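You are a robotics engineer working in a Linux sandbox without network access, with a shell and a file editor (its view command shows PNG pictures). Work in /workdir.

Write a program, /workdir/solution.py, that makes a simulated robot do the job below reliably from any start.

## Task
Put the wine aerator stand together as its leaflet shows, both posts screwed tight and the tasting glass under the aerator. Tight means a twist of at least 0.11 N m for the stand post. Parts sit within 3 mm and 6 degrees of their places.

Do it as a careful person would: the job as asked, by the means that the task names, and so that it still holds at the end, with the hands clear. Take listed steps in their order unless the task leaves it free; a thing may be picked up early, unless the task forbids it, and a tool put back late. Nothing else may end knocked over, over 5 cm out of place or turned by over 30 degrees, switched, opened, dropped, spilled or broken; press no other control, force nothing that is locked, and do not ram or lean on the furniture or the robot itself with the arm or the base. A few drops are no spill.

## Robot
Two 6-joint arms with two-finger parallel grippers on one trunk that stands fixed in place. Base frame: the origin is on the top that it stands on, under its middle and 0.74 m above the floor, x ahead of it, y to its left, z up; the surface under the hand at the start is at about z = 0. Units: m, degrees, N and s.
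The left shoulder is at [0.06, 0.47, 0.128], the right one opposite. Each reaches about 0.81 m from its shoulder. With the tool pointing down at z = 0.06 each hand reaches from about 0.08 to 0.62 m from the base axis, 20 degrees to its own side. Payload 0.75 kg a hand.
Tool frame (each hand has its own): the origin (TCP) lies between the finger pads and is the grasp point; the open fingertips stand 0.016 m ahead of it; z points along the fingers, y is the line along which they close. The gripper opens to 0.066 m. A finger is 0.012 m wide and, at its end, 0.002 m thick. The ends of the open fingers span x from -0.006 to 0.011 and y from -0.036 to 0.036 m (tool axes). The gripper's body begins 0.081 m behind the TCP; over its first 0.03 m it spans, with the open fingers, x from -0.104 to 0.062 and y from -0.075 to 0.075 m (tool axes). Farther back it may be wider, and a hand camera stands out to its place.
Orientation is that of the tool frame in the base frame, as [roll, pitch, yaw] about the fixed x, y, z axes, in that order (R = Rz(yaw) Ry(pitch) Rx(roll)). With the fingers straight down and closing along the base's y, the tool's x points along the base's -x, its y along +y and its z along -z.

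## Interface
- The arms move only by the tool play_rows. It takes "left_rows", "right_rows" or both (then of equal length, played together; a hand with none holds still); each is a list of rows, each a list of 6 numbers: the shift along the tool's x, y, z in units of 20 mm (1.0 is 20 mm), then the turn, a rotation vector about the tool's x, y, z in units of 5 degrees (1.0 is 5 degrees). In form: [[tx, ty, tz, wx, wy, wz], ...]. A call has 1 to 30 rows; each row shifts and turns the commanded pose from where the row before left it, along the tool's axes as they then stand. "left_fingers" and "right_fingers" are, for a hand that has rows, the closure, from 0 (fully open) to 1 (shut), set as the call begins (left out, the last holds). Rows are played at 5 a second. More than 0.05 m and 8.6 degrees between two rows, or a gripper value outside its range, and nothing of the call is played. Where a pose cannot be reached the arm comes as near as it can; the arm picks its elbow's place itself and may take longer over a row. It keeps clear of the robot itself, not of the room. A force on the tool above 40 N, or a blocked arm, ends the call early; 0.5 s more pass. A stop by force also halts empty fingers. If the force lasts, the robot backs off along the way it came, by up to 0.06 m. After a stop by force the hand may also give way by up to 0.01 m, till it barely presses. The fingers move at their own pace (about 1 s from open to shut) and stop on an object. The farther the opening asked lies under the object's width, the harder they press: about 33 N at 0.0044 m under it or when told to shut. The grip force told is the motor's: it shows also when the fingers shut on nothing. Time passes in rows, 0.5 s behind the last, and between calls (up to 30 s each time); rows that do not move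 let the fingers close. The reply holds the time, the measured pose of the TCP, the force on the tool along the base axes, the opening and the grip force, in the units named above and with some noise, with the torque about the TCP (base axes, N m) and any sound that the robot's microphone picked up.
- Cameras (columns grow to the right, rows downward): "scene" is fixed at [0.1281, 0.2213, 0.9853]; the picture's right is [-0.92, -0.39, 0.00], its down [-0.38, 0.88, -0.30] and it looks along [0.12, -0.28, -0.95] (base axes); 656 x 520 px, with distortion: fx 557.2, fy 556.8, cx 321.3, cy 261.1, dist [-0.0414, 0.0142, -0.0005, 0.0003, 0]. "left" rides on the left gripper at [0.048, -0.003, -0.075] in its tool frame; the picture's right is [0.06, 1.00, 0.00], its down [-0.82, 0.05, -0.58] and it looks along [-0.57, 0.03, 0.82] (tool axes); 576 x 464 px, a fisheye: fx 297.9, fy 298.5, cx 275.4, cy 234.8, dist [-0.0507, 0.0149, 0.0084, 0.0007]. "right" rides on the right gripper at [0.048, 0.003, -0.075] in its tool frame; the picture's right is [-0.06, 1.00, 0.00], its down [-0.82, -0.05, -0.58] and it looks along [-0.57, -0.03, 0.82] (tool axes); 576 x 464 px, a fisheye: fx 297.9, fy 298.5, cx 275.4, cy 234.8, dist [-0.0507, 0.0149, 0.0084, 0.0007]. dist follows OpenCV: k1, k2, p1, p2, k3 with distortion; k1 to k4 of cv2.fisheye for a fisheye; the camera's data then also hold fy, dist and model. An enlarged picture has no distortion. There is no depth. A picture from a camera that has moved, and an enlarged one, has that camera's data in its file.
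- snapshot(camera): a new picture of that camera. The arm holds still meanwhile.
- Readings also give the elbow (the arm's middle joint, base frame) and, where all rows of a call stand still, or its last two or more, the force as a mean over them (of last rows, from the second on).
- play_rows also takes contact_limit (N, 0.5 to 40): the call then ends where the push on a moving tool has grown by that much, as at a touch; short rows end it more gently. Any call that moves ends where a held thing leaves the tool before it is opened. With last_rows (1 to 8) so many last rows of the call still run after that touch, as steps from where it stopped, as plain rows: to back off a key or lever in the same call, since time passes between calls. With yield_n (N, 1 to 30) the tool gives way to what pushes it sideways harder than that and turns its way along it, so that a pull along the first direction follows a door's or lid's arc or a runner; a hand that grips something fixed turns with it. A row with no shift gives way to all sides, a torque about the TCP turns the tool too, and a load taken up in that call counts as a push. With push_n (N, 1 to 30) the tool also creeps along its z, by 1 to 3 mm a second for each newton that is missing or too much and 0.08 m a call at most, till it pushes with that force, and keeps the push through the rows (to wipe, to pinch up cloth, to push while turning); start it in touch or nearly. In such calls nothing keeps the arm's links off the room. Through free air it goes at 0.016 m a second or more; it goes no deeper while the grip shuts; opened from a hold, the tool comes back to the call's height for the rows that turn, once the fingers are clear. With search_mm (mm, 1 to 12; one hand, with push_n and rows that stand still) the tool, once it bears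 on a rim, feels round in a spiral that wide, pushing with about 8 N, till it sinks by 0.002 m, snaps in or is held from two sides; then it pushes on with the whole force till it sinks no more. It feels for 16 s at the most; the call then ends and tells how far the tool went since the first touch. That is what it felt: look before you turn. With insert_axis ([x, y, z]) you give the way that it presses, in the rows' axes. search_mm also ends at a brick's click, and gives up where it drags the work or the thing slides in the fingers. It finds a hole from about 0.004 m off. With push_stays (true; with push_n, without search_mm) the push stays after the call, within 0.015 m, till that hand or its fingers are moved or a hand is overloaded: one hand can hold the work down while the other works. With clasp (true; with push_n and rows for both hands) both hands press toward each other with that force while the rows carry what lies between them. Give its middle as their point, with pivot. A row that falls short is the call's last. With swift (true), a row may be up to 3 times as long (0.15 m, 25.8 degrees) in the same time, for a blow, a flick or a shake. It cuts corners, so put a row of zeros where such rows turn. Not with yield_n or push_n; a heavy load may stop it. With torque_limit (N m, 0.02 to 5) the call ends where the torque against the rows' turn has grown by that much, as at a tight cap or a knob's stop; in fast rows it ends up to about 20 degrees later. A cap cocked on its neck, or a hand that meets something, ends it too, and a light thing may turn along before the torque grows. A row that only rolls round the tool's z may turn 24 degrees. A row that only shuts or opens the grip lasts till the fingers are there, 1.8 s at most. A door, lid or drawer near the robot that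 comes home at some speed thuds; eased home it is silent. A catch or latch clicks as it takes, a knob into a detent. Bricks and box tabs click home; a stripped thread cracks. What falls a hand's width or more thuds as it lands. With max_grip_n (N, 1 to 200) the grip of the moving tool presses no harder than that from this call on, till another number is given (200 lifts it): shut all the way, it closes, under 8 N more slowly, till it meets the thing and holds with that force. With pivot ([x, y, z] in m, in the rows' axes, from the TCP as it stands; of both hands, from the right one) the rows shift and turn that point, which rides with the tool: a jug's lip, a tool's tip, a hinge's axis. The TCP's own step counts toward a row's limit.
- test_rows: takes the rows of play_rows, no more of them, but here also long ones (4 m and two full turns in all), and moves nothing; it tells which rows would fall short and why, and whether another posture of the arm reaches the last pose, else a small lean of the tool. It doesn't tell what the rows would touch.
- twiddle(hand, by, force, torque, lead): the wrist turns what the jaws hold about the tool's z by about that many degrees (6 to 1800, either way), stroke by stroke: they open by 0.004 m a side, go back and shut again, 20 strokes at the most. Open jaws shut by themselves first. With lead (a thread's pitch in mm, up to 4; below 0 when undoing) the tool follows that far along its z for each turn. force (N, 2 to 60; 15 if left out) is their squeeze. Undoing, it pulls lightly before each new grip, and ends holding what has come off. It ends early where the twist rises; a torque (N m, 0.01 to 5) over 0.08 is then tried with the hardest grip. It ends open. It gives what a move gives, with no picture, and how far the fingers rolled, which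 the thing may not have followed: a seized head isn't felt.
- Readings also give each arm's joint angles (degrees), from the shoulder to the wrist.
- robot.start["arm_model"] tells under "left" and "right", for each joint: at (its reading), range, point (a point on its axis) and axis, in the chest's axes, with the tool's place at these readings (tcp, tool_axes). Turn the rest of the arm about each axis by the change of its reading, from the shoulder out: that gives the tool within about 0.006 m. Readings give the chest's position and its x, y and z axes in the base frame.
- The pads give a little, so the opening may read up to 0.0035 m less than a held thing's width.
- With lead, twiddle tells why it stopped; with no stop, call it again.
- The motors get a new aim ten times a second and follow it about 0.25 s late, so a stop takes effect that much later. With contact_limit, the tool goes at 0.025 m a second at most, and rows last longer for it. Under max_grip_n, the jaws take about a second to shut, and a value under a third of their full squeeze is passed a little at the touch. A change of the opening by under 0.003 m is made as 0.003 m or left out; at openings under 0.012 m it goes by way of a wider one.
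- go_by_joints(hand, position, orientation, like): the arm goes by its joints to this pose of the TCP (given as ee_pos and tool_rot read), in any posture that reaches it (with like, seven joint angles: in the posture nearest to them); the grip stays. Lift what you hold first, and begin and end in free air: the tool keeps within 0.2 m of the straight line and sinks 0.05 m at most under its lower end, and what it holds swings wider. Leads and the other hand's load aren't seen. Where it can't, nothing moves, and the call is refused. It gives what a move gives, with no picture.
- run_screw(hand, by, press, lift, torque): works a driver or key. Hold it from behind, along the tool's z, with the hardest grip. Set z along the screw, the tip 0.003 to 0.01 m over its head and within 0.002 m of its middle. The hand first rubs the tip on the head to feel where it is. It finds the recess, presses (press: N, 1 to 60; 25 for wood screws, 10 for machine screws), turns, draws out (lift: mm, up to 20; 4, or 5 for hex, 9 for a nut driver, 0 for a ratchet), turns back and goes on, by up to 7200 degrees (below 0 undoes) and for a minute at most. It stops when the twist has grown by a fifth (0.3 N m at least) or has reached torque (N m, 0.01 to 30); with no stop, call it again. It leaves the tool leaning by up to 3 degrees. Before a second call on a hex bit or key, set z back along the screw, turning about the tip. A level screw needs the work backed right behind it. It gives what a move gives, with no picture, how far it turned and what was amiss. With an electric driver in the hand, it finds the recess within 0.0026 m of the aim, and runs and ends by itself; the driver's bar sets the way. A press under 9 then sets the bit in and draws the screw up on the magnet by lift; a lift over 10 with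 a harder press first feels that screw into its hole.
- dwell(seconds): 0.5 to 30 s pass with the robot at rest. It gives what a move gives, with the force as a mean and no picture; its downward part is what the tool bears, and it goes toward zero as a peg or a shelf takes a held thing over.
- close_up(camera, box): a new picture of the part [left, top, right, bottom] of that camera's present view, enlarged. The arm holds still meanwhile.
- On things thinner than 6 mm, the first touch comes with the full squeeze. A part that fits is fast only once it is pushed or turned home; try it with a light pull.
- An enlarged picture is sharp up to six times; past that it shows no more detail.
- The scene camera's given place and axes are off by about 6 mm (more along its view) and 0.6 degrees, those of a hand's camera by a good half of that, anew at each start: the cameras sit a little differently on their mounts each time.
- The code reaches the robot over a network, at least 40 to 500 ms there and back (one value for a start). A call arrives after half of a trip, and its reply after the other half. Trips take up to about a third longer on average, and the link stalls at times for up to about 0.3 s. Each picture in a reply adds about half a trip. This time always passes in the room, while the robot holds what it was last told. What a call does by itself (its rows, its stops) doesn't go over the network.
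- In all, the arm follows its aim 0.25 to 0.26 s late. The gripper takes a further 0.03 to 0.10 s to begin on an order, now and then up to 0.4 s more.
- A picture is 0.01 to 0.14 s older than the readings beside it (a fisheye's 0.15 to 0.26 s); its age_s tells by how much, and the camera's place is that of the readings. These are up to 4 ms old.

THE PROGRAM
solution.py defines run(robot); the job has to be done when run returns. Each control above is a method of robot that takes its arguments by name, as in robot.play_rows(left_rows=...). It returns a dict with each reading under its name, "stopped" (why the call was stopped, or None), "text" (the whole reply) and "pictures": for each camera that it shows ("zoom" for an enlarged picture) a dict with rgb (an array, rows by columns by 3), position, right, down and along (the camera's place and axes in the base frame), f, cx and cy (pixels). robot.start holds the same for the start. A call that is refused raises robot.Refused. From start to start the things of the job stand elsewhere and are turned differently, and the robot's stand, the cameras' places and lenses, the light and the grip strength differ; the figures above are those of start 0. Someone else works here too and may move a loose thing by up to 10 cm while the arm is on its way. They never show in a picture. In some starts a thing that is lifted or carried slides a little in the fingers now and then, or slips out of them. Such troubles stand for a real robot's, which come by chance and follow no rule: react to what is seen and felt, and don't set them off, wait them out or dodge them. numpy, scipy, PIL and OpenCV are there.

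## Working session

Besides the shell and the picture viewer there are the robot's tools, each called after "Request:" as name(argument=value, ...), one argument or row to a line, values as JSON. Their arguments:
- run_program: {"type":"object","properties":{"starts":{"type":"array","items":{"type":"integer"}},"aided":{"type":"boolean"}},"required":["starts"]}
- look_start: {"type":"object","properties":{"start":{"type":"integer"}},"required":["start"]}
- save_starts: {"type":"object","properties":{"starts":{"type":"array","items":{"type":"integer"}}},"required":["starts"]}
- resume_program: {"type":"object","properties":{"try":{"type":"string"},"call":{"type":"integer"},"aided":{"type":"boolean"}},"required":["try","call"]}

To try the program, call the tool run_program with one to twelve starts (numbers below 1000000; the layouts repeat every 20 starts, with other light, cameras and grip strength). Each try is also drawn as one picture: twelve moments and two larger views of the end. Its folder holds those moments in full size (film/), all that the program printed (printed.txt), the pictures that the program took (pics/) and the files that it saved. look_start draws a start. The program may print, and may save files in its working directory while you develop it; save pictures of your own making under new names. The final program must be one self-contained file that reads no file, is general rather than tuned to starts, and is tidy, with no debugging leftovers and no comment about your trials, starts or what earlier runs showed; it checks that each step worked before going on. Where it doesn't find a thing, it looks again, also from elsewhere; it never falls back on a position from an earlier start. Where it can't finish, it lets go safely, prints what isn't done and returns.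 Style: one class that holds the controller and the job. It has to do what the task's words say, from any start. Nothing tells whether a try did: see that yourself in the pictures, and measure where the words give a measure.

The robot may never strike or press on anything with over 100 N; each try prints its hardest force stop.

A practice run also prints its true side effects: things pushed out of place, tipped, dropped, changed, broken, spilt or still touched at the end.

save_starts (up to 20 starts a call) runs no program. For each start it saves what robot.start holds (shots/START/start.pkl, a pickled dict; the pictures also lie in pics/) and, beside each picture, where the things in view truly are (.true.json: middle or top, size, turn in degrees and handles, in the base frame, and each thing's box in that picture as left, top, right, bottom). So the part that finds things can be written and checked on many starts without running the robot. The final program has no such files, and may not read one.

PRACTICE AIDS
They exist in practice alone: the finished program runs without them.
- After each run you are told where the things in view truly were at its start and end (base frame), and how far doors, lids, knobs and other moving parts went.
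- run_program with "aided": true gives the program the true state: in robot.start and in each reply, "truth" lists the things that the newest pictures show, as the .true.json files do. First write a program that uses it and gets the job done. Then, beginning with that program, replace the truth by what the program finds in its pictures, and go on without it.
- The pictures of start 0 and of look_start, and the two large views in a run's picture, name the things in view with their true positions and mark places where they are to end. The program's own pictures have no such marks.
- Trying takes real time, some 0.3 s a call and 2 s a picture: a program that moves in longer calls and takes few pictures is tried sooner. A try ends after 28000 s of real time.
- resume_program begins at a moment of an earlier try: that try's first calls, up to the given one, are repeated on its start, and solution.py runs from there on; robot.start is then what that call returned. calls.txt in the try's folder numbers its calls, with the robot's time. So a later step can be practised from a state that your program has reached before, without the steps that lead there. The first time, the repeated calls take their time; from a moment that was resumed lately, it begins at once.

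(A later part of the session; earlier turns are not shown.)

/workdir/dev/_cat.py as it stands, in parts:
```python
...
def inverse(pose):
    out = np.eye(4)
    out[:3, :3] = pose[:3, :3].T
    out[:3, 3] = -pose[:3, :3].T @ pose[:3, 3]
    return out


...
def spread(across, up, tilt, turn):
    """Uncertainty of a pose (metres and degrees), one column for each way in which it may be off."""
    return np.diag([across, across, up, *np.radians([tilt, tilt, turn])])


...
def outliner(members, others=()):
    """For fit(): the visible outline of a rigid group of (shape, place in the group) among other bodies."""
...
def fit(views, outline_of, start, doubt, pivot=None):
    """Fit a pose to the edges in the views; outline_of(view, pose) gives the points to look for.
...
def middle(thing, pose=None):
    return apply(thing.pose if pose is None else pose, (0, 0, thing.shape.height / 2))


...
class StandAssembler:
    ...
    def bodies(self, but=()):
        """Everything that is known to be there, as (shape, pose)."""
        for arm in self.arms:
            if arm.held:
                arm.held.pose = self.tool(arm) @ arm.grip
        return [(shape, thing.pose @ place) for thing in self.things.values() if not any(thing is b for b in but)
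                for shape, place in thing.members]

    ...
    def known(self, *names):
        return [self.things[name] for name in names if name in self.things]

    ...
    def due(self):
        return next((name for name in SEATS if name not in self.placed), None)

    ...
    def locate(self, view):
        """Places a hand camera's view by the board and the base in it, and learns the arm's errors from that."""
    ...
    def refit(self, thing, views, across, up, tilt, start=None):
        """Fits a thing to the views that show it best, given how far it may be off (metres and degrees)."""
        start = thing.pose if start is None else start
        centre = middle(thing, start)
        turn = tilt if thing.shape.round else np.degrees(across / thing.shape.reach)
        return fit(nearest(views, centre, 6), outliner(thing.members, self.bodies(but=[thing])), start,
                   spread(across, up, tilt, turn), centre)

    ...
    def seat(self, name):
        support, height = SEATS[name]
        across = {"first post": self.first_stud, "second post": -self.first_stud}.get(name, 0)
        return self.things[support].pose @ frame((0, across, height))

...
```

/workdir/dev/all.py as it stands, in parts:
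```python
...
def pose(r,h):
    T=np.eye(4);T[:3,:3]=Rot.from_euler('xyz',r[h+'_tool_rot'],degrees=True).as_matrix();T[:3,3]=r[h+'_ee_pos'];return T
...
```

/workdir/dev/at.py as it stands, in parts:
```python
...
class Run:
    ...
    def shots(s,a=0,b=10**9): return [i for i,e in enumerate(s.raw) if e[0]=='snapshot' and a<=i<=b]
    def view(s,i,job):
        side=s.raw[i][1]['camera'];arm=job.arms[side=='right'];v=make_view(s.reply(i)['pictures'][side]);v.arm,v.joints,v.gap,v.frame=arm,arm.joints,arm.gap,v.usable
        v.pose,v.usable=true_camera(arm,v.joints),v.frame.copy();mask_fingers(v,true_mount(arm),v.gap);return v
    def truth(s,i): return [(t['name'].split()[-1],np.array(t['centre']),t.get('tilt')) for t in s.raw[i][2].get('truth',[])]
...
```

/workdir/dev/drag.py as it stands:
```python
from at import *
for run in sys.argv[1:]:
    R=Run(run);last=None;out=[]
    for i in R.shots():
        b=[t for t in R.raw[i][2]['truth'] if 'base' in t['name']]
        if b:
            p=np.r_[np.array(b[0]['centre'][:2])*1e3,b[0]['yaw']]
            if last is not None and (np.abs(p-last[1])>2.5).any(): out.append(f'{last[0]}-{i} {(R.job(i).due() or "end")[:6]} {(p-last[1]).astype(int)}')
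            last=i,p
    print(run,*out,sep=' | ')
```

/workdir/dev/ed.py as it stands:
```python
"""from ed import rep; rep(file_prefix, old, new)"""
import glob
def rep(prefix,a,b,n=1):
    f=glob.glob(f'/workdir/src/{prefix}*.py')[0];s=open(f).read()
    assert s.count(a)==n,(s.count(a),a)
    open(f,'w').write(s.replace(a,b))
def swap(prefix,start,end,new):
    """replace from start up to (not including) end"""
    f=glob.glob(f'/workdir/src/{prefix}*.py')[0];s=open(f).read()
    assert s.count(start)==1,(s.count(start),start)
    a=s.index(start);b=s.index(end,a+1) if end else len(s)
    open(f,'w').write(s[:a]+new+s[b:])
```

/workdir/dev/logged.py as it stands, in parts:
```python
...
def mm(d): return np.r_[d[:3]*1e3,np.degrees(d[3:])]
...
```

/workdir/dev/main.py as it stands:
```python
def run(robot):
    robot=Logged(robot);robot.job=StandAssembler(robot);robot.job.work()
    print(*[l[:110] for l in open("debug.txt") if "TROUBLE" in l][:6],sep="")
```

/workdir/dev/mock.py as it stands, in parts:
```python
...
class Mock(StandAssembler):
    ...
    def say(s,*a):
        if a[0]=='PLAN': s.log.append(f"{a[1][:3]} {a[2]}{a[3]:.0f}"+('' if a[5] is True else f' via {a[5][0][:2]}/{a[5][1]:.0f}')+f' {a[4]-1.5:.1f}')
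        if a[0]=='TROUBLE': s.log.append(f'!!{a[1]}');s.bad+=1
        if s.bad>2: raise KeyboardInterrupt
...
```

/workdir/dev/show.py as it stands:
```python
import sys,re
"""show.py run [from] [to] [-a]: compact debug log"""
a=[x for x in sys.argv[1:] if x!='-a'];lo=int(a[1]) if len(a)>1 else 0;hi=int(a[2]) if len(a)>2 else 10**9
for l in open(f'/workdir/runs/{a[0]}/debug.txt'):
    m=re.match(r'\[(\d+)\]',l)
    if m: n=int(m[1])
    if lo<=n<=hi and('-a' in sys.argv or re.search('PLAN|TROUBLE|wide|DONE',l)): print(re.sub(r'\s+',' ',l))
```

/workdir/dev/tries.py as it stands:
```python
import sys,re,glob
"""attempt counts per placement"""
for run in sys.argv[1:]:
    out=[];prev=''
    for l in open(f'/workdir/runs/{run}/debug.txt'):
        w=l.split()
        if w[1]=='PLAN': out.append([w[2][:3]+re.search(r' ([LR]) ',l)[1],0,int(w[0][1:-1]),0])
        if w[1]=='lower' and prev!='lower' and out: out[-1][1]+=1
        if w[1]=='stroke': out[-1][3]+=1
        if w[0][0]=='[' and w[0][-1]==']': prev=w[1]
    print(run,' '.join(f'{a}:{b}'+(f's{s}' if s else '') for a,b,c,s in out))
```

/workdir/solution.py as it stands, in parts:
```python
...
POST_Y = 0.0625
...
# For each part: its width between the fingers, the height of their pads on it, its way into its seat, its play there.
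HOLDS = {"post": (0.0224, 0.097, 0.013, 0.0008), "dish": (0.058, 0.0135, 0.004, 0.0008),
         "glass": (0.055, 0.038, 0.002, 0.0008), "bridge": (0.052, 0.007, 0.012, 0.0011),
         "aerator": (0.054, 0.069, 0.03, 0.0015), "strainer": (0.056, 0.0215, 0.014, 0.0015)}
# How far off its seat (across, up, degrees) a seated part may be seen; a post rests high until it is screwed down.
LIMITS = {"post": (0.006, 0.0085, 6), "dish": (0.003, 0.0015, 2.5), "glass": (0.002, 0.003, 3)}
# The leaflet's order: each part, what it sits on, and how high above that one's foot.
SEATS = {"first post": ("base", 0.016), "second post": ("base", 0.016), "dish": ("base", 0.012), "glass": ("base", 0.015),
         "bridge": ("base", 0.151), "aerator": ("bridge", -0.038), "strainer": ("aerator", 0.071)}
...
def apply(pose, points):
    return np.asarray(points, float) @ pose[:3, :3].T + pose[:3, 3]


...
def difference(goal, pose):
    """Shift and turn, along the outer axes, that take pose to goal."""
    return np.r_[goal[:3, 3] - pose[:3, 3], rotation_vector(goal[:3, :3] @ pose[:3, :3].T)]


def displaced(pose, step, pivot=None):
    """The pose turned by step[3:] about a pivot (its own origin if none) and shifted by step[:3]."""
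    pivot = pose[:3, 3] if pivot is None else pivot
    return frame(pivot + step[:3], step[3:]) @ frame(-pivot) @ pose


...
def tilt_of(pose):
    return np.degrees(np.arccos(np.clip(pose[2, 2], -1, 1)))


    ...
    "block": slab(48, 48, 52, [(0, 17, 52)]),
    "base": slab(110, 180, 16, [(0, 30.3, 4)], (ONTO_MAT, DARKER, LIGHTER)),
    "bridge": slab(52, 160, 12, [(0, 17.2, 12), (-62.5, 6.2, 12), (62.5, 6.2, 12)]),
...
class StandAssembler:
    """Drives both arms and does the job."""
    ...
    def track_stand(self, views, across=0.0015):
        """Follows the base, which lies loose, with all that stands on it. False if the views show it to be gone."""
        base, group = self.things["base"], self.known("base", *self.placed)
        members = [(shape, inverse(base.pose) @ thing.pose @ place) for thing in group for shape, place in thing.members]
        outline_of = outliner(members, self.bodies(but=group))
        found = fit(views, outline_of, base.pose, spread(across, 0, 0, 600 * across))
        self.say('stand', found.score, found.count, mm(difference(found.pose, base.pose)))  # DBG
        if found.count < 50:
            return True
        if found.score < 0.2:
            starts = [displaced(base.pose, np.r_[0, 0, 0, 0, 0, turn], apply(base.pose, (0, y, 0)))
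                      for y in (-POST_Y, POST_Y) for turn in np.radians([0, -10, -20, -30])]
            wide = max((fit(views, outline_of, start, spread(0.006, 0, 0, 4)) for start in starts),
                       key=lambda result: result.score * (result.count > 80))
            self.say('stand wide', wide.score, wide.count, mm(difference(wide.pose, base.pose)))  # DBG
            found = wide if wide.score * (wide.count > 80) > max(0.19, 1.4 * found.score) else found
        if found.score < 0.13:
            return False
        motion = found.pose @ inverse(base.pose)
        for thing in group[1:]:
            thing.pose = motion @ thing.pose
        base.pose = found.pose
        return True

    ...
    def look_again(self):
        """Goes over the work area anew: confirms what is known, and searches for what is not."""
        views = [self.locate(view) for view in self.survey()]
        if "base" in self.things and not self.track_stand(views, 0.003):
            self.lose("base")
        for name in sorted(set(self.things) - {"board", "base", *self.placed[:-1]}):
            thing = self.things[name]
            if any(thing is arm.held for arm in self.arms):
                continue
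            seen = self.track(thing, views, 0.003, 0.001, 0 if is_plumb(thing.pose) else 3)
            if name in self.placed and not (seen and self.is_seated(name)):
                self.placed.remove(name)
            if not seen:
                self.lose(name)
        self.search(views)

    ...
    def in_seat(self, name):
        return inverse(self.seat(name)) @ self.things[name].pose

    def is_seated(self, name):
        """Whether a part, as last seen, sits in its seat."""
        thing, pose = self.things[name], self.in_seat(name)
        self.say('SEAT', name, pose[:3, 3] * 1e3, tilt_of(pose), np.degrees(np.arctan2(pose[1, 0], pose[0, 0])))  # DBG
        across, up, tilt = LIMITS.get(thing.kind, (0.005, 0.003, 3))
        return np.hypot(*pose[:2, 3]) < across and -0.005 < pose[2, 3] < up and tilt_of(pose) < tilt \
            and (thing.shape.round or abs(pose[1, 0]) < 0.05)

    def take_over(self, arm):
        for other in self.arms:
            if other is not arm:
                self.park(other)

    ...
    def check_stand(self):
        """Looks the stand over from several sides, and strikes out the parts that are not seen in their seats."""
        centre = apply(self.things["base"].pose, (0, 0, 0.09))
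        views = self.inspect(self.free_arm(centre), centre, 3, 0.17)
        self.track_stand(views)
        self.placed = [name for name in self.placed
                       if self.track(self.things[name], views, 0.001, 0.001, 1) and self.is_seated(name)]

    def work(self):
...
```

```bash
cd /workdir/dev && cat > t22.py <<'EOF'
"""glass standing in the dish: fit variants against truth"""
from at import *
E={}
for run in sys.argv[1:]:
    R=Run(run)
    prev=None
    for i in R.shots(300,900):
        st=R.states.get(i)
        if not st or 'base' not in st['things'] or 'glass' not in st['things']: continue
        job=R.job(i);job.bodies();job.say=lambda *a:None
        held=any(a.held for a in job.arms)
        g=job.things['glass'];b=job.things['base']
        e=(middle(g)-b.pose[:3,3])*1e3
        if np.hypot(*e[:2])>8 or e[2]>56 or 'bridge' in job.placed or (held and job.due()!='glass'): continue
        tr=R.truth(i);tb=[c for k,c,t in tr if k=='base'];tg=[c for k,c,t in tr if k=='glass']
        if not tb or not tg: continue
        t=(tg[0]-tb[0])[:2]*1e3
        v=R.view(i,job)
        if np.linalg.norm(v.pose[:3,3]-middle(g))>.2: continue
        out=[]
        for name,(ac,up,ti) in dict(free=(.0015,.0007,1.5),level=(.0015,.0007,0),flat=(.0015,0,0)).items():
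            f=job.refit(g,[v],ac,up,ti,job.seat('glass'))
            e=(middle(g,f.pose)-b.pose[:3,3])[:2]*1e3
            E.setdefault((name,held),[]).append(e-t);out.append(f'{name} {f.score:.2f} {e[0]:.1f},{e[1]:.1f}')
        print(run,i,held,t,*out,sep=' | ')
for k,e in E.items(): print(k,len(e),np.mean(e,0),np.sqrt(np.mean(np.square(e),0)))
EOF
OMP_NUM_THREADS=1 python3 t22.py $(cd ../runs; ls -d 022_start* 021_start*) | cut -c1-150
```

```text
021_start0 | 473 | True | [1. 2.] | free 0.51 0.5,1.3 | level 0.48 0.7,1.7 | flat 0.47 0.8,1.9
021_start0 | 478 | False | [1. 2.] | free 0.54 1.2,1.5 | level 0.53 1.4,2.3 | flat 0.44 0.9,1.4
021_start1 | 403 | True | [ 1. -1.] | free 0.51 -0.2,-1.3 | level 0.46 -0.5,-1.1 | flat 0.36 -2.2,-1.5
021_start1 | 408 | False | [ 1. -2.] | free 0.44 3.2,-0.7 | level 0.43 3.2,-0.6 | flat 0.25 3.5,-0.7
021_start1 | 415 | False | [ 1. -2.] | free 0.61 0.5,-2.1 | level 0.59 0.4,-1.4 | flat 0.50 0.9,-2.3
021_start1 | 450 | True | [1. 0.] | free 0.57 0.4,0.3 | level 0.57 0.3,0.3 | flat 0.46 0.4,0.0
021_start1 | 455 | False | [1. 0.] | free 0.56 0.6,-0.2 | level 0.56 0.5,0.2 | flat 0.47 0.9,-0.7
021_start11 | 463 | True | [ 0. -1.] | free 0.53 0.3,-0.6 | level 0.52 0.2,-0.6 | flat 0.52 0.2,-0.6
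021_start11 | 468 | False | [0. 0.] | free 0.56 0.2,0.3 | level 0.55 0.1,-0.2 | flat 0.45 0.4,0.6
021_start12 | 602 | True | [-1.  1.] | free 0.54 -0.3,1.0 | level 0.54 -0.4,1.0 | flat 0.47 -0.3,0.9
021_start12 | 607 | False | [-1.  1.] | free 0.56 -0.2,0.3 | level 0.55 -0.3,1.1 | flat 0.45 0.1,0.3
021_start16 | 463 | True | [0. 1.] | free 0.49 0.1,0.4 | level 0.48 -0.0,0.4 | flat 0.39 -0.1,0.1
021_start16 | 468 | False | [0. 1.] | free 0.52 0.2,0.2 | level 0.51 0.2,0.6 | flat 0.41 0.5,-0.2
021_start8 | 374 | True | [1. 1.] | free 0.51 -0.4,1.3 | level 0.50 0.2,0.1 | flat 0.36 -0.5,1.3
021_start8 | 379 | False | [1. 1.] | free 0.51 0.1,0.6 | level 0.51 0.3,0.4 | flat 0.41 -0.1,0.9
021_start9 | 444 | True | [-1.  0.] | free 0.48 -0.7,-0.4 | level 0.48 -0.5,-0.6 | flat 0.34 -0.5,-0.2
021_start9 | 449 | False | [-1. -1.] | free 0.51 -0.4,-0.7 | level 0.49 -0.1,-1.3 | flat 0.38 -0.6,-0.6
022_start10 | 380 | True | [1. 0.] | free 0.50 1.0,-0.3 | level 0.49 1.0,-0.1 | flat 0.35 0.9,-0.5
022_start10 | 385 | False | [1. 0.] | free 0.48 0.6,-0.8 | level 0.47 1.0,-0.3 | flat 0.41 0.6,-1.1
022_start13 | 463 | True | [-1.  1.] | free 0.55 -0.9,0.0 | level 0.54 -0.7,0.1 | flat 0.40 -0.8,0.5
022_start13 | 468 | False | [-1.  0.] | free 0.53 -0.7,0.5 | level 0.53 -0.5,-0.1 | flat 0.41 -1.1,0.7
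022_start14 | 421 | True | [0. 1.] | free 0.49 -0.7,0.4 | level 0.46 -0.3,0.3 | flat 0.41 -0.4,0.6
022_start14 | 426 | False | [0. 1.] | free 0.43 -0.4,0.6 | level 0.43 -0.4,0.7 | flat 0.41 -0.5,0.8
022_start15 | 496 | True | [0. 0.] | free 0.55 0.0,-0.0 | level 0.54 0.1,0.1 | flat 0.43 0.3,0.4
022_start15 | 501 | False | [0. 0.] | free 0.55 0.2,0.5 | level 0.54 0.1,0.0 | flat 0.50 0.6,1.0
022_start17 | 409 | True | [ 1. -1.] | free 0.55 0.1,-1.3 | level 0.54 0.2,-1.2 | flat 0.44 0.2,-0.9
022_start17 | 414 | False | [ 1. -1.] | free 0.55 0.3,-0.7 | level 0.53 0.4,-1.2 | flat 0.43 -0.0,-0.4
022_start18 | 394 | True | [1. 0.] | free 0.49 0.1,0.7 | level 0.50 0.6,0.2 | flat 0.42 0.6,0.5
022_start18 | 399 | False | [1. 1.] | free 0.55 0.4,1.5 | level 0.54 0.6,1.0 | flat 0.45 0.1,1.9
022_start18 | 406 | False | [1. 1.] | free 0.52 0.5,0.8 | level 0.52 0.3,1.3 | flat 0.42 0.8,0.4
022_start18 | 434 | True | [1. 0.] | free 0.46 0.1,-0.6 | level 0.44 0.5,-0.1 | flat 0.33 0.0,-0.8
022_start18 | 439 | False | [1. 0.] | free 0.48 0.5,-0.9 | level 0.47 0.6,-0.4 | flat 0.42 0.3,-1.1
022_start2 | 429 | True | [0. 0.] | free 0.51 -0.1,-1.5 | level 0.52 -0.2,-1.6 | flat 0.38 -0.1,-1.4
022_start2 | 450 | True | [1. 1.] | free 0.53 0.4,-0.3 | level 0.50 0.3,-0.0 | flat 0.48 0.3,0.1
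022_start2 | 455 | False | [1. 1.] | free 0.48 0.7,2.0 | level 0.44 0.9,1.7 | flat 0.40 1.0,2.6
022_start2 | 459 | False | [1. 1.] | free 0.47 0.5,1.9 | level 0.44 1.0,1.8 | flat 0.41 1.2,2.5
022_start2 | 483 | True | [-1. -1.] | free 0.50 -1.1,-1.0 | level 0.49 -1.0,-1.1 | flat 0.36 -1.5,-0.2
022_start2 | 488 | False | [-1. -1.] | free 0.46 -1.1,-0.5 | level 0.45 -0.9,-1.0 | flat 0.38 -1.3,-0.4
022_start4 | 424 | True | [3. 0.] | free 0.58 2.5,-0.6 | level 0.58 2.5,-0.6 | flat 0.32 -1.2,0.2
022_start4 | 436 | True | [2. 0.] | free 0.60 1.5,-1.0 | level 0.60 1.5,-1.0 | flat 0.39 -1.6,-0.4
022_start4 | 441 | False | [2. 0.] | free 0.44 1.1,-1.1 | level 0.42 1.1,-1.2 | flat 0.40 4.7,-1.7
022_start5 | 427 | True | [0. 0.] | free 0.53 0.8,-0.2 | level 0.51 0.7,-0.0 | flat 0.47 0.7,0.2
022_start5 | 432 | False | [ 1. -1.] | free 0.53 1.0,0.1 | level 0.54 1.1,-0.4 | flat 0.42 0.8,0.6
022_start6 | 395 | True | [0. 0.] | free 0.47 -0.2,-0.1 | level 0.47 0.0,0.1 | flat 0.30 -0.7,-1.4
022_start6 | 400 | False | [ 0. -1.] | free 0.49 0.0,-1.4 | level 0.47 -0.3,-0.7 | flat 0.40 -0.6,-1.6
022_start7 | 401 | True | [0. 0.] | free 0.54 -0.3,-0.6 | level 0.54 -0.3,-0.6 | flat 0.44 -0.1,-0.4
022_start7 | 406 | False | [0. 0.] | free 0.49 -0.5,0.8 | level 0.48 -0.7,0.1 | flat 0.44 -0.3,1.0
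022_start9 | 472 | True | [0. 0.] | free 0.53 0.8,-1.4 | level 0.52 0.8,-1.4 | flat 0.39 1.1,-1.2
022_start9 | 477 | False | [ 1. -1.] | free 0.49 0.7,0.1 | level 0.46 0.8,-0.5 | flat 0.40 1.1,0.4
('free', True) 24 [-0.26 -0.41] [0.64 0.69]
('level', True) 24 [-0.18 -0.4 ] [0.56 0.66]
('flat', True) 24 [-0.6  -0.28] [1.43 0.65]
('free', False) 25 [-0.11  0.1 ] [0.65 0.71]
('level', False) 25 [-0.04  0.07] [0.65 0.52]
('flat', False) 25 [0.08 0.18] [0.9  0.98]
```

```bash
cd /workdir/dev && cat > t23.py <<'EOF'
"""track_stand narrow vs wide at every logged look with the base known"""
from at import *
import time
for run in sys.argv[1:]:
    R=Run(run);out=[];n=0
    for i in R.shots(45,900):
        st=R.states.get(i-1)
        if not st or 'base' not in st['things']: continue
        job=R.job(i-1);job.say=lambda *a:None
        v=job.locate(R.view(i,job))
        base,group=job.things['base'],job.known('base',*job.placed)
        members = [(shape, inverse(base.pose) @ thing.pose @ place) for thing in group for shape, place in thing.members]
        o=outliner(members,job.bodies(but=group))
        f=fit([v],o,base.pose,spread(.0015,0,0,.9))
        if f.count<50: continue
        n+=1
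        w=fit([v],o,base.pose,spread(.006,0,0,4))
        tb=[c for k,c,t in R.truth(i) if k=='base']
        if w.score>1.1*f.score and tb:
            out.append(f'{i} {f.score:.2f}/{f.count} -> {w.score:.2f}/{w.count} d {np.linalg.norm((w.pose-f.pose)[:2,3])*1e3:.1f} err {np.linalg.norm(f.pose[:2,3]-tb[0][:2])*1e3:.1f} {np.linalg.norm(w.pose[:2,3]-tb[0][:2])*1e3:.1f}')
    print(run,n,*out,sep='\n   ')
EOF
(OMP_NUM_THREADS=1 python3 t23.py 022_start13 022_start15 022_start2 022_start4 022_start5 022_start6 > /tmp/a.txt &  OMP_NUM_THREADS=1 python3 t23.py 022_start7 022_start9 022_start10 022_start14 022_start17 022_start18 >/tmp/b.txt; wait); cat /tmp/a.txt /tmp/b.txt
```

```text
022_start13
   107
   341 0.25/268 -> 0.46/258 d 6.7 err 5.5 4.1
   344 0.26/300 -> 0.50/287 d 6.0 err 4.6 4.0
   361 0.26/268 -> 0.47/257 d 5.6 err 4.6 4.1
   364 0.26/298 -> 0.49/295 d 5.5 err 4.6 4.0
   372 0.26/270 -> 0.47/256 d 5.0 err 4.3 4.0
   375 0.26/301 -> 0.48/298 d 5.2 err 4.4 4.0
   383 0.27/269 -> 0.46/257 d 4.6 err 4.3 4.2
   386 0.28/298 -> 0.48/294 d 3.3 err 3.5 3.9
022_start15
   79
   394 0.34/249 -> 0.47/248 d 1.5 err 6.5 7.8
022_start2
   64
   325 0.23/167 -> 0.28/169 d 0.5 err 4.9 5.2
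022_start4
   60
022_start5
   58
022_start6
   56
022_start7
   54
022_start9
   71
022_start10
   54
022_start14
   59
022_start17
   54
022_start18
   66
```

```bash
cd /workdir/dev && cp -r ../src /tmp/src_022 && python3 - <<'EOF'
from ed import *
rep('60','''        if found.score < 0.2:
            starts = [displaced(base.pose, np.r_[0, 0, 0, 0, 0, turn], apply(base.pose, (0, y, 0)))
                      for y in (-POST_Y, POST_Y) for turn in np.radians([0, -10, -20, -30])]
            wide = max((fit(views, outline_of, start, spread(0.006, 0, 0, 4)) for start in starts),
                       key=lambda result: result.score * (result.count > 80))
''','''        if found.score < 0.42:
            swung = [displaced(base.pose, np.r_[0, 0, 0, 0, 0, turn], apply(base.pose, (0, y, 0)))
                     for y in (-POST_Y, POST_Y) for turn in np.radians([-10, -20, -30]) if found.score < 0.2]
            wide = max((fit(views, outline_of, start, spread(0.006, 0, 0, 4)) for start in [base.pose, *swung]),
                       key=lambda result: result.score * (result.count > 80))
''')
rep('60','max(0.19, 1.4 * found.score)','max(0.19, (1.4 if swung else 1.25) * found.score)')
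rep('60','''            self.say('stand wide', wide.score, wide.count, mm(difference(wide.pose, base.pose)))  # DBG
''','''            if wide.score > 1.2 * found.score: self.say('stand wide', wide.score, wide.count, mm(difference(wide.pose, base.pose)))  # DBG
''')
rep('20','[(0, 30.3, 4)]','[(0, 30.35, 5.5)]')
rep('00','"dish": ("base", 0.012), "glass": ("base", 0.015)','"dish": ("base", 0.011), "glass": ("base", 0.0145)')
rep('00','"dish": (0.058, 0.0135, 0.004, 0.0008)','"dish": (0.058, 0.0135, 0.0065, 0.0008)')
rep('00','"glass": (0.055, 0.038, 0.002, 0.0008)','"glass": (0.055, 0.038, 0.003, 0.0008)')
rep('00','"dish": (0.003, 0.0015, 2.5)','"dish": (0.003, 0.002, 2.5)')
swap('60','    def is_seated(self, name):','    def take_over','''    def is_seated(self, name, margin=0.0):
        """Whether a part, as last seen, sits in its seat."""
        thing, pose = self.things[name], self.in_seat(name)
        gauge = pose[:3, 3] if thing.kind == "post" else middle(thing, pose)
        self.say('SEAT', name, np.r_[gauge[:2], pose[2, 3]] * 1e3, tilt_of(pose), np.degrees(np.arctan2(pose[1, 0], pose[0, 0])))  # DBG
        across, up, tilt = LIMITS.get(thing.kind, (0.005, 0.003, 3))
        return np.hypot(*gauge[:2]) < across + margin and -0.005 < pose[2, 3] < up + margin and tilt_of(pose) < tilt \\
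            and (thing.shape.round or abs(pose[1, 0]) < 0.05)

''')
rep('60','not (seen and self.is_seated(name)):','not (seen and self.is_seated(name, 0.001)):')
rep('60','0.001, 0.001, 1) and self.is_seated(name)]','0.001, 0.001, 1) and self.is_seated(name, 0.001)]')
EOF
cat > ../src/70_run.py <<'EOF'


def run(robot):
    StandAssembler(robot).work()
EOF
cat > build.py <<'EOF'
"""build.py [experiment.py]: src/*.py (+ logging wrapper + experiment) -> solution.py; without an experiment, the clean program"""
import sys,glob
src=''.join(open(f).read() for f in sorted(glob.glob('/workdir/src/*.py')))
if len(sys.argv)>1:
    src+='\n'+open('/workdir/dev/logged.py').read()+'\n'+open(sys.argv[1]).read()
else:
    src=''.join(l for l in src.splitlines(True) if not l.rstrip().endswith('# DBG'))
open('/workdir/solution.py','w').write(src)
compile(src,'solution.py','exec')
EOF
cat lib.py | head -12; python3 build.py main.py && (OMP_NUM_THREADS=1 timeout 500 python3 mock.py 0 10 2>&1 | tail -5)
```

```text
import sys,glob; sys.path.insert(0,'/workdir/dev'); sys.path.insert(0,'/workdir')
import json,pickle,time
from base import load
from m import montage
exec(compile(''.join(open(f).read() for f in sorted(glob.glob('/workdir/src/*.py'))),'/workdir/dev/_cat.py','exec'))
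open('/workdir/dev/_cat.py','w').write(''.join(open(f).read() for f in sorted(glob.glob('/workdir/src/*.py'))))
np.set_printoptions(precision=2,suppress=True,linewidth=170)
def pic(f):
    p=json.load(open(f+'.json'));p['rgb']=cv2.imread(f+'.png')[...,::-1].copy();return p
def overlay(v,items,sc=1,crop=None):
    im=cv2.resize(v.rgb.astype(np.uint8),None,fx=sc,fy=sc,interpolation=cv2.INTER_CUBIC);allp=[]
    for of,T in items:
 0 16s ok fir L20 0.1 | sec L0 0.0 | dis L0 0.8 | gla R0 0.2 | bri R20 0.1 | aer R30 0.6 | str R20 0.9
10 23s ok fir L30 0.2 | sec L10 0.0 | dis R20 via [ 0.43 -0.09]/0 2.4 | dis R0 0.8 | gla R0 0.2 | bri R0 0.0 | aer R10 0.1 | str R10 0.8
```

Request:
run_program(
  starts=[20,21,23,28,31,32,36,39,33,35,29,24],
  aided=true,
)

```text
start 20: the program ran to its end; ended at 895 s after 579 calls; force stops 0; side effects: none; picture: runs/023_start20/film.png
truly, at the start (base frame, m): steel drip dish middle [0.23, 0.171, 0.018], turned -107.0 degrees; stemless tasting glass middle [0.191, 0.051, 0.046], turned 41.0 degrees; oak bridge middle [0.429, -0.23, 0.026], turned -90.0 degrees; wine aerator middle [0.275, -0.249, 0.03], turned -178.0 degrees; sediment strainer middle [0.204, -0.301, 0.023], turned 33.0 degrees; stand post middle [0.414, 0.17, 0.084], turned -90.0 degrees; stand post middle [0.414, 0.255, 0.084], turned -90.0 degrees; slate stand base middle [0.324, 0.0, 0.024], turned -90.0 degrees; aerator stand work board middle [0.344, 0.0, 0.031], turned -90.0 degrees; aerator stand leaflet middle [0.632, -0.012, 0.133], turned -90.0 degrees
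truly, at the end (base frame, m): steel drip dish middle [0.324, -0.004, 0.029], turned -156.0 degrees; stemless tasting glass middle [0.322, -0.002, 0.061], turned 33.0 degrees; oak bridge middle [0.324, -0.003, 0.167], turned -91.0 degrees; wine aerator middle [0.324, -0.002, 0.166], turned -10.0 degrees; sediment strainer middle [0.324, -0.002, 0.207], turned 65.0 degrees; stand post middle [0.325, 0.059, 0.1], turned -109.0 degrees; stand post middle [0.323, -0.065, 0.1], turned -138.0 degrees; sealed tea tin middle [0.154, 0.645, 0.011], turned -90.0 degrees
The stand is put together.

start 21: the program ran to its end; ended at 1039 s after 651 calls; force stops 0; side effects: none; picture: runs/023_start21/film.png
truly, at the start (base frame, m): steel drip dish middle [0.184, 0.067, 0.018], turned -57.0 degrees; stemless tasting glass middle [0.12, 0.227, 0.028], turned 80.0 degrees; oak bridge middle [0.429, -0.23, 0.026], turned -90.0 degrees; wine aerator middle [0.213, -0.111, 0.053], turned 159.0 degrees; sediment strainer middle [0.252, -0.258, 0.023], turned 121.0 degrees; stand post middle [0.414, 0.17, 0.084], turned -90.0 degrees; stand post middle [0.414, 0.255, 0.084], turned -90.0 degrees; slate stand base middle [0.324, 0.0, 0.024], turned -90.0 degrees; aerator stand work board middle [0.344, 0.0, 0.031], turned -90.0 degrees; aerator stand leaflet middle [0.625, 0.054, 0.133], turned -90.0 degrees
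truly, at the end (base frame, m): steel drip dish middle [0.325, 0.0, 0.029], turned -78.0 degrees; stemless tasting glass middle [0.326, 0.0, 0.061], turned -67.0 degrees; oak bridge middle [0.325, 0.0, 0.167], turned -90.0 degrees; wine aerator middle [0.326, 0.001, 0.166], turned -85.0 degrees; sediment strainer middle [0.326, 0.002, 0.207], turned 169.0 degrees; stand post middle [0.325, 0.062, 0.1], turned -106.0 degrees; stand post middle [0.325, -0.062, 0.1], turned -133.0 degrees
The stand is put together.
[502] TROUBLE the right arm was stopped: stopped in row 13 (right hand): the held thing left the tool; the com[550] TROUBLE the aerator cannot be taken that way

start 23: the program ran to its end; ended at 1051 s after 622 calls; force stops 0; side effects: none; picture: runs/023_start23/film.png
truly, at the start (base frame, m): steel drip dish middle [0.288, 0.186, 0.018], turned 96.0 degrees; stemless tasting glass middle [0.183, 0.145, 0.046], turned 70.0 degrees; oak bridge middle [0.429, -0.23, 0.026], turned -90.0 degrees; wine aerator middle [0.206, -0.009, 0.053], turned -123.0 degrees; sediment strainer middle [0.197, -0.265, 0.023], turned -153.0 degrees; stand post middle [0.414, 0.17, 0.084], turned -90.0 degrees; stand post middle [0.414, 0.255, 0.084], turned -90.0 degrees; slate stand base middle [0.324, 0.0, 0.024], turned -90.0 degrees; aerator stand work board middle [0.344, 0.0, 0.031], turned -90.0 degrees; aerator stand leaflet middle [0.632, -0.084, 0.133], turned -92.0 degrees
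truly, at the end (base frame, m): steel drip dish middle [0.32, 0.004, 0.029], turned 18.0 degrees; stemless tasting glass middle [0.32, 0.003, 0.061], turned 72.0 degrees; oak bridge middle [0.321, 0.004, 0.167], turned -92.0 degrees; wine aerator middle [0.32, 0.004, 0.166], turned -121.0 degrees; sediment strainer middle [0.32, 0.004, 0.207], turned 179.0 degrees; stand post middle [0.324, 0.066, 0.1], turned -124.0 degrees; stand post middle [0.318, -0.058, 0.1], turned -141.0 degrees; sealed tea tin middle [0.154, 0.645, 0.011], turned -90.0 degrees; chocolate carton middle [0.034, 0.645, 0.01], turned -90.0 degrees
The stand is put together.

start 28: the program ran to its end; ended at 938 s after 541 calls; force stops 0; side effects: none; picture: runs/023_start28/film.png
truly, at the start (base frame, m): steel drip dish middle [0.177, 0.141, 0.018], turned -160.0 degrees; stemless tasting glass middle [0.185, 0.246, 0.046], turned 113.0 degrees; oak bridge middle [0.429, -0.23, 0.026], turned -90.0 degrees; wine aerator middle [0.188, -0.061, 0.053], turned 9.0 degrees; sediment strainer middle [0.197, -0.268, 0.023], turned 160.0 degrees; stand post middle [0.414, 0.17, 0.084], turned -90.0 degrees; stand post middle [0.414, 0.255, 0.084], turned -90.0 degrees; slate stand base middle [0.324, 0.0, 0.024], turned -90.0 degrees; aerator stand work board middle [0.344, 0.0, 0.031], turned -90.0 degrees; aerator stand leaflet middle [0.622, -0.034, 0.133], turned -90.0 degrees
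truly, at the end (base frame, m): steel drip dish middle [0.319, -0.002, 0.029], turned -106.0 degrees; stemless tasting glass middle [0.32, -0.002, 0.061], turned 112.0 degrees; oak bridge middle [0.32, -0.001, 0.167], turned -92.0 degrees; wine aerator middle [0.32, 0.0, 0.166], turned 3.0 degrees; sediment strainer middle [0.319, 0.0, 0.207], turned 144.0 degrees; stand post middle [0.321, 0.061, 0.1], turned -126.0 degrees; stand post middle [0.317, -0.063, 0.1], turned -126.0 degrees; sealed tea tin middle [0.154, 0.645, 0.011], turned -90.0 degrees; chocolate carton middle [0.034, 0.645, 0.01], turned -90.0 degrees
The stand is put together.

start 31: the program ran to its end; ended at 929 s after 532 calls; force stops 0; side effects: none; picture: runs/023_start31/film.png
truly, at the start (base frame, m): steel drip dish middle [0.225, 0.149, 0.018], turned 99.0 degrees; stemless tasting glass middle [0.217, -0.014, 0.046], turned -81.0 degrees; oak bridge middle [0.429, -0.23, 0.026], turned -90.0 degrees; wine aerator middle [0.191, -0.262, 0.053], turned 23.0 degrees; sediment strainer middle [0.171, -0.14, 0.021], turned -18.0 degrees; stand post middle [0.414, 0.17, 0.084], turned -90.0 degrees; stand post middle [0.414, 0.255, 0.084], turned -90.0 degrees; slate stand base middle [0.324, 0.0, 0.024], turned -90.0 degrees; aerator stand work board middle [0.344, 0.0, 0.031], turned -90.0 degrees; aerator stand leaflet middle [0.631, 0.001, 0.133], turned -88.0 degrees
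truly, at the end (base frame, m): steel drip dish middle [0.321, 0.001, 0.029], turned 104.0 degrees; stemless tasting glass middle [0.322, -0.001, 0.061], turned -71.0 degrees; oak bridge middle [0.322, 0.0, 0.167], turned -91.0 degrees; wine aerator middle [0.322, 0.001, 0.166], turned 37.0 degrees; sediment strainer middle [0.322, 0.001, 0.207], turned -126.0 degrees; stand post middle [0.323, 0.062, 0.1], turned -105.0 degrees; stand post middle [0.321, -0.062, 0.1], turned -124.0 degrees
The stand is put together.

start 32: the program ran to its end; ended at 969 s after 603 calls; force stops 0; side effects: none; picture: runs/023_start32/film.png
truly, at the start (base frame, m): steel drip dish middle [0.262, 0.133, 0.018], turned 71.0 degrees; stemless tasting glass middle [0.248, 0.236, 0.046], turned 103.0 degrees; oak bridge middle [0.429, -0.28, 0.026], turned -90.0 degrees; wine aerator middle [0.192, -0.025, 0.053], turned -169.0 degrees; sediment strainer middle [0.281, -0.306, 0.023], turned -105.0 degrees; stand post middle [0.414, 0.12, 0.084], turned -90.0 degrees; stand post middle [0.414, 0.205, 0.084], turned -90.0 degrees; slate stand base middle [0.324, -0.05, 0.024], turned -90.0 degrees; aerator stand work board middle [0.344, -0.05, 0.031], turned -90.0 degrees; aerator stand leaflet middle [0.635, -0.01, 0.133], turned -90.0 degrees
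truly, at the end (base frame, m): steel drip dish middle [0.321, -0.05, 0.029], turned 45.0 degrees; stemless tasting glass middle [0.321, -0.049, 0.061], turned -69.0 degrees; oak bridge middle [0.321, -0.051, 0.167], turned -90.0 degrees; wine aerator middle [0.322, -0.052, 0.166], turned -160.0 degrees; sediment strainer middle [0.322, -0.052, 0.207], turned -86.0 degrees; stand post middle [0.321, 0.011, 0.1], turned -120.0 degrees; stand post middle [0.322, -0.113, 0.1], turned -120.0 degrees; sealed tea tin middle [0.154, 0.595, 0.011], turned -90.0 degrees; chocolate carton middle [0.034, 0.595, 0.01], turned -90.0 degrees
The stand is put together.

start 36: the program ran to its end; ended at 2289 s after 1146 calls; force stops 0; side effects: none; picture: runs/023_start36/film.png
truly, at the start (base frame, m): steel drip dish middle [0.184, 0.183, 0.018], turned 177.0 degrees; stemless tasting glass middle [0.087, 0.035, 0.027], turned 89.0 degrees; oak bridge middle [0.379, -0.23, 0.026], turned -90.0 degrees; wine aerator middle [0.142, -0.117, 0.053], turned -38.0 degrees; sediment strainer middle [0.187, -0.259, 0.023], turned -90.0 degrees; stand post middle [0.364, 0.17, 0.084], turned -90.0 degrees; stand post middle [0.364, 0.255, 0.084], turned -90.0 degrees; slate stand base middle [0.274, 0.0, 0.024], turned -90.0 degrees; aerator stand work board middle [0.294, 0.0, 0.031], turned -90.0 degrees; aerator stand leaflet middle [0.582, -0.016, 0.133], turned -92.0 degrees
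truly, at the end (base frame, m): steel drip dish middle [0.271, 0.001, 0.029], turned -180.0 degrees; stemless tasting glass middle [0.271, 0.001, 0.061], turned 87.0 degrees; oak bridge middle [0.271, 0.001, 0.167], turned -91.0 degrees; wine aerator middle [0.272, 0.002, 0.166], turned -30.0 degrees; sediment strainer middle [0.271, 0.001, 0.207], turned -83.0 degrees; stand post middle [0.272, 0.063, 0.1], turned -121.0 degrees; stand post middle [0.27, -0.061, 0.1], turned -123.0 degrees; sealed tea tin middle [0.104, 0.645, 0.011], turned -90.0 degrees; chocolate carton middle [-0.016, 0.645, 0.01], turned -90.0 degrees
The stand is put together.
[326] TROUBLE the dish is not where it should be
[448] TROUBLE the right arm has no free way
[453] TROUBLE the right arm has no free way
[458] TROUBLE the right arm has no free way
[514] TROUBLE the right arm has no free way
[519] TROUBLE the right arm has no free way

start 39: the program ran to its end; ended at 992 s after 574 calls; force stops 0; side effects: none; picture: runs/023_start39/film.png
truly, at the start (base frame, m): steel drip dish middle [0.246, 0.158, 0.018], turned -112.0 degrees; stemless tasting glass middle [0.233, 0.263, 0.046], turned -175.0 degrees; oak bridge middle [0.429, -0.23, 0.026], turned -90.0 degrees; wine aerator middle [0.184, -0.146, 0.053], turned 131.0 degrees; sediment strainer middle [0.22, -0.309, 0.023], turned -175.0 degrees; stand post middle [0.414, 0.17, 0.084], turned -90.0 degrees; stand post middle [0.414, 0.255, 0.084], turned -90.0 degrees; slate stand base middle [0.324, 0.0, 0.024], turned -90.0 degrees; aerator stand work board middle [0.344, 0.0, 0.031], turned -90.0 degrees; aerator stand leaflet middle [0.629, 0.0, 0.133], turned -90.0 degrees
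truly, at the end (base frame, m): steel drip dish middle [0.322, 0.001, 0.029], turned -88.0 degrees; stemless tasting glass middle [0.323, 0.0, 0.061], turned 170.0 degrees; oak bridge middle [0.322, 0.0, 0.167], turned -90.0 degrees; wine aerator middle [0.322, 0.001, 0.166], turned 141.0 degrees; sediment strainer middle [0.321, 0.001, 0.207], turned -134.0 degrees; stand post middle [0.322, 0.062, 0.1], turned -105.0 degrees; stand post middle [0.323, -0.062, 0.1], turned -124.0 degrees; chocolate carton middle [0.034, 0.645, 0.01], turned -90.0 degrees
The stand is put together.
[330] TROUBLE the dish cannot be set down the way it is held

start 33: the program ran to its end; ended at 919 s after 584 calls; force stops 0; side effects: none; picture: runs/023_start33/film.png
truly, at the start (base frame, m): steel drip dish middle [0.185, 0.13, 0.018], turned -34.0 degrees; stemless tasting glass middle [0.279, 0.153, 0.046], turned 103.0 degrees; oak bridge middle [0.429, -0.23, 0.026], turned -90.0 degrees; wine aerator middle [0.207, -0.034, 0.053], turned -169.0 degrees; sediment strainer middle [0.265, -0.336, 0.023], turned 93.0 degrees; stand post middle [0.414, 0.17, 0.084], turned -90.0 degrees; stand post middle [0.414, 0.255, 0.084], turned -90.0 degrees; slate stand base middle [0.324, 0.0, 0.024], turned -90.0 degrees; aerator stand work board middle [0.344, 0.0, 0.031], turned -90.0 degrees; aerator stand leaflet middle [0.628, -0.007, 0.133], turned -91.0 degrees
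truly, at the end (base frame, m): steel drip dish middle [0.324, 0.002, 0.029], turned -125.0 degrees; stemless tasting glass middle [0.325, 0.001, 0.061], turned 32.0 degrees; oak bridge middle [0.325, 0.002, 0.167], turned -90.0 degrees; wine aerator middle [0.326, 0.002, 0.166], turned -174.0 degrees; sediment strainer middle [0.325, 0.002, 0.207], turned 91.0 degrees; stand post middle [0.324, 0.064, 0.1], turned -114.0 degrees; stand post middle [0.324, -0.06, 0.1], turned -139.0 degrees; sealed tea tin middle [0.154, 0.645, 0.011], turned -90.0 degrees; chocolate carton middle [0.034, 0.645, 0.01], turned -90.0 degrees
The stand is put together.
[359] TROUBLE the glass is not where it should be

start 35: the program ran to its end; ended at 957 s after 523 calls; force stops 0; side effects: none; picture: runs/023_start35/film.png
truly, at the start (base frame, m): steel drip dish middle [0.214, 0.009, 0.018], turned 103.0 degrees; stemless tasting glass middle [0.209, 0.341, 0.046], turned -168.0 degrees; oak bridge middle [0.429, -0.18, 0.026], turned -90.0 degrees; wine aerator middle [0.247, -0.212, 0.053], turned 0.0 degrees; sediment strainer middle [0.28, -0.286, 0.023], turned 97.0 degrees; stand post middle [0.414, 0.22, 0.084], turned -90.0 degrees; stand post middle [0.414, 0.305, 0.084], turned -90.0 degrees; slate stand base middle [0.324, 0.05, 0.024], turned -90.0 degrees; aerator stand work board middle [0.344, 0.05, 0.031], turned -90.0 degrees; aerator stand leaflet middle [0.631, -0.014, 0.133], turned -90.0 degrees
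truly, at the end (base frame, m): steel drip dish middle [0.324, 0.051, 0.029], turned 132.0 degrees; stemless tasting glass middle [0.324, 0.051, 0.061], turned -179.0 degrees; oak bridge middle [0.324, 0.051, 0.167], turned -91.0 degrees; wine aerator middle [0.324, 0.052, 0.166], turned -11.0 degrees; sediment strainer middle [0.325, 0.053, 0.207], turned 21.0 degrees; stand post middle [0.323, -0.011, 0.1], turned -106.0 degrees; stand post middle [0.324, 0.113, 0.1], turned -117.0 degrees; sealed tea tin middle [0.154, 0.695, 0.011], turned -90.0 degrees; chocolate carton middle [0.034, 0.695, 0.01], turned -90.0 degrees
The stand is put together.

start 29: the program ran to its end; ended at 1186 s after 714 calls; force stops 0; side effects: none; picture: runs/023_start29/film.png
truly, at the start (base frame, m): steel drip dish middle [0.125, -0.046, 0.017], turned -47.0 degrees; stemless tasting glass middle [0.135, 0.233, 0.046], turned -79.0 degrees; oak bridge middle [0.379, -0.23, 0.026], turned -90.0 degrees; wine aerator middle [0.234, -0.17, 0.055], turned -90.0 degrees; sediment strainer middle [0.198, -0.266, 0.023], turned -29.0 degrees; stand post middle [0.364, 0.17, 0.084], turned -90.0 degrees; stand post middle [0.364, 0.255, 0.084], turned -90.0 degrees; slate stand base middle [0.274, 0.0, 0.024], turned -90.0 degrees; aerator stand work board middle [0.294, 0.0, 0.031], turned -90.0 degrees; aerator stand leaflet middle [0.583, -0.029, 0.133], turned -92.0 degrees
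truly, at the end (base frame, m): steel drip dish middle [0.274, -0.004, 0.029], turned -4.0 degrees; stemless tasting glass middle [0.274, -0.005, 0.061], turned -62.0 degrees; oak bridge middle [0.273, -0.004, 0.167], turned -89.0 degrees; wine aerator middle [0.273, -0.005, 0.166], turned -93.0 degrees; sediment strainer middle [0.274, -0.005, 0.207], turned -30.0 degrees; stand post middle [0.273, 0.058, 0.1], turned -124.0 degrees; stand post middle [0.274, -0.066, 0.1], turned -155.0 degrees; sealed tea tin middle [0.104, 0.645, 0.011], turned -90.0 degrees
The stand is put together.
[520] TROUBLE the strainer is not where it should be
[572] TROUBLE the right arm was stopped: stopped in row 6 (right hand): the held thing left the tool; the comm[618] TROUBLE the strainer is not where it should be

start 24: the program ran to its end; ended at 930 s after 602 calls; force stops 0; side effects: none; picture: runs/023_start24/film.png
truly, at the start (base frame, m): steel drip dish middle [0.186, 0.18, 0.018], turned 21.0 degrees; stemless tasting glass middle [0.234, 0.085, 0.046], turned -170.0 degrees; oak bridge middle [0.429, -0.28, 0.026], turned -90.0 degrees; wine aerator middle [0.216, -0.113, 0.053], turned 51.0 degrees; sediment strainer middle [0.244, -0.33, 0.023], turned -56.0 degrees; stand post middle [0.414, 0.12, 0.084], turned -90.0 degrees; stand post middle [0.414, 0.205, 0.084], turned -90.0 degrees; slate stand base middle [0.324, -0.05, 0.024], turned -90.0 degrees; aerator stand work board middle [0.344, -0.05, 0.031], turned -90.0 degrees; aerator stand leaflet middle [0.63, -0.033, 0.133], turned -88.0 degrees
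truly, at the end (base frame, m): steel drip dish middle [0.323, -0.048, 0.029], turned 12.0 degrees; stemless tasting glass middle [0.323, -0.047, 0.061], turned -84.0 degrees; oak bridge middle [0.322, -0.049, 0.167], turned -89.0 degrees; wine aerator middle [0.322, -0.05, 0.166], turned 77.0 degrees; sediment strainer middle [0.322, -0.051, 0.207], turned -40.0 degrees; stand post middle [0.321, 0.013, 0.1], turned -110.0 degrees; stand post middle [0.323, -0.111, 0.1], turned -150.0 degrees; sealed tea tin middle [0.154, 0.595, 0.011], turned -90.0 degrees
The stand is put together.
[400] TROUBLE the glass cannot be set down the way it is held
```

```bash
cd /workdir/dev && python3 tries.py $(cd ../runs; ls -d 023_start*) && python3 show.py 023_start36 | cut -c1-150 && python3 drag.py $(cd ../runs; ls -d 023_start*)
```

```text
023_start20 firL:2s4 secL:2s4 disL:2 glaR:1 briR:1 aerR:1 strR:1
023_start21 firL:2s4 secL:1s4 disR:1 glaL:1 glaL:1 briR:1 aerR:0 aerR:0 aerR:1 strR:1
023_start23 firL:2s4 secL:1s4 disL:2 glaL:1 briR:1 aerR:1 strR:1
023_start24 firL:1s4 secL:1s4 disR:1 disR:1 glaL:1 glaR:1 briR:1 aerR:1 strR:1
023_start28 firL:1s4 secL:1s4 disL:1 glaL:1 briR:1 aerL:1 strR:1
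023_start29 firL:1s4 secL:1s4 disR:1 disR:1 glaL:1 briR:1 aerR:1 strR:0 strR:0 strL:0 strR:1
023_start31 firL:1s4 secL:1s4 disL:1 glaL:1 briR:1 aerR:1 strR:1
023_start32 firL:1s4 secL:1s4 disR:1 disR:1 glaL:1 glaR:1 briR:1 aerR:1 strR:1
023_start33 firL:1s4 secL:1s4 disL:2 glaL:0 glaL:1 briR:1 aerL:1 strR:1
023_start35 firL:1s4 secL:1s4 disL:1 glaL:1 briR:1 aerR:1 strR:1
023_start36 firL:1s4 secL:1s4 disL:0 disL:1 glaR:1 glaR:1 glaR:1 glaR:1 glaR:0 glaR:1 glaR:1 glaR:1 glaR:1 glaR:1 briR:0 briR:1 aerR:1 strR:1
023_start39 firL:1s4 secL:1s4 disL:1 disL:1 glaL:1 briR:1 aerR:1 strR:1
[39] PLAN first post L 20.0 1.57 True 
[183] PLAN second post L 0.0 1.5 True 
[320] PLAN dish L 0.0 2.34 True 
[326] TROUBLE the dish is not where it should be 
[368] PLAN dish L 0.0 2.34 True 
[402] PLAN glass R 100.0 5.65 (array([ 0.25, -0.29, 0.03]), np.float64(78.0)) 
[437] PLAN glass R 30.0 3.46 (array([0.17, 0.12, 0.01]), np.float64(0.0)) 
[448] TROUBLE the right arm has no free way 
[453] TROUBLE the right arm has no free way 
[458] TROUBLE the right arm has no free way 
[502] PLAN glass R 30.0 3.46 (array([0.17, 0.12, 0.01]), np.float64(0.0)) 
[514] TROUBLE the right arm has no free way 
[519] TROUBLE the right arm has no free way 
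[524] TROUBLE the right arm has no free way 
[569] PLAN glass R 30.0 3.46 (array([0.17, 0.12, 0.01]), np.float64(0.0)) 
[580] TROUBLE the right arm has no free way 
[585] TROUBLE the right arm has no free way 
[590] TROUBLE the right arm has no free way 
[634] PLAN glass R 30.0 3.46 (array([0.17, 0.12, 0.01]), np.float64(0.0)) 
[642] TROUBLE the right arm was stopped: stopped in row 8 (right hand): the held thing left the tool; the commanded pose is now the measured one 
[694] PLAN glass R 30.0 3.58 (array([0.17, 0.12, 0.01]), np.float64(0.0)) 
[705] TROUBLE the right arm has no free way 
[710] TROUBLE the right arm has no free way 
[715] TROUBLE the right arm has no free way 
[760] PLAN glass R 30.0 3.57 (array([0.17, 0.12, 0.01]), np.float64(0.0)) 
[771] TROUBLE the right arm has no free way 
[776] TROUBLE the right arm has no free way 
[781] TROUBLE the right arm has no free way 
[825] PLAN glass R 30.0 3.68 (array([0.17, 0.12, 0.01]), np.float64(0.0)) 
[836] TROUBLE the right arm has no free way 
[841] TROUBLE the right arm has no free way 
[846] TROUBLE the right arm has no free way 
[890] PLAN glass R 30.0 3.92 (array([ 0.27, -0.32, 0.01]), np.float64(0.0)) 
[917] PLAN glass R 0.0 1.71 True 
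[958] PLAN bridge R 10.0 1.55 True 
[971] TROUBLE the right arm was stopped: stopped in row 10 (right hand): the held thing left the tool; the commanded pose is now the measured one 
[1013] PLAN bridge R 10.0 1.53 True 
[1049] PLAN aerator R 20.0 1.63 True 
[1096] PLAN strainer R 10.0 2.37 True 
023_start20
023_start21
023_start23 | 306-329 second [ 1  6 -1]
023_start24
023_start28 | 100-119 first  [-1 -3 -1]
023_start29 | 96-115 first  [ 1 -3  1]
023_start31
023_start32
023_start33
023_start35
023_start36
023_start39
```

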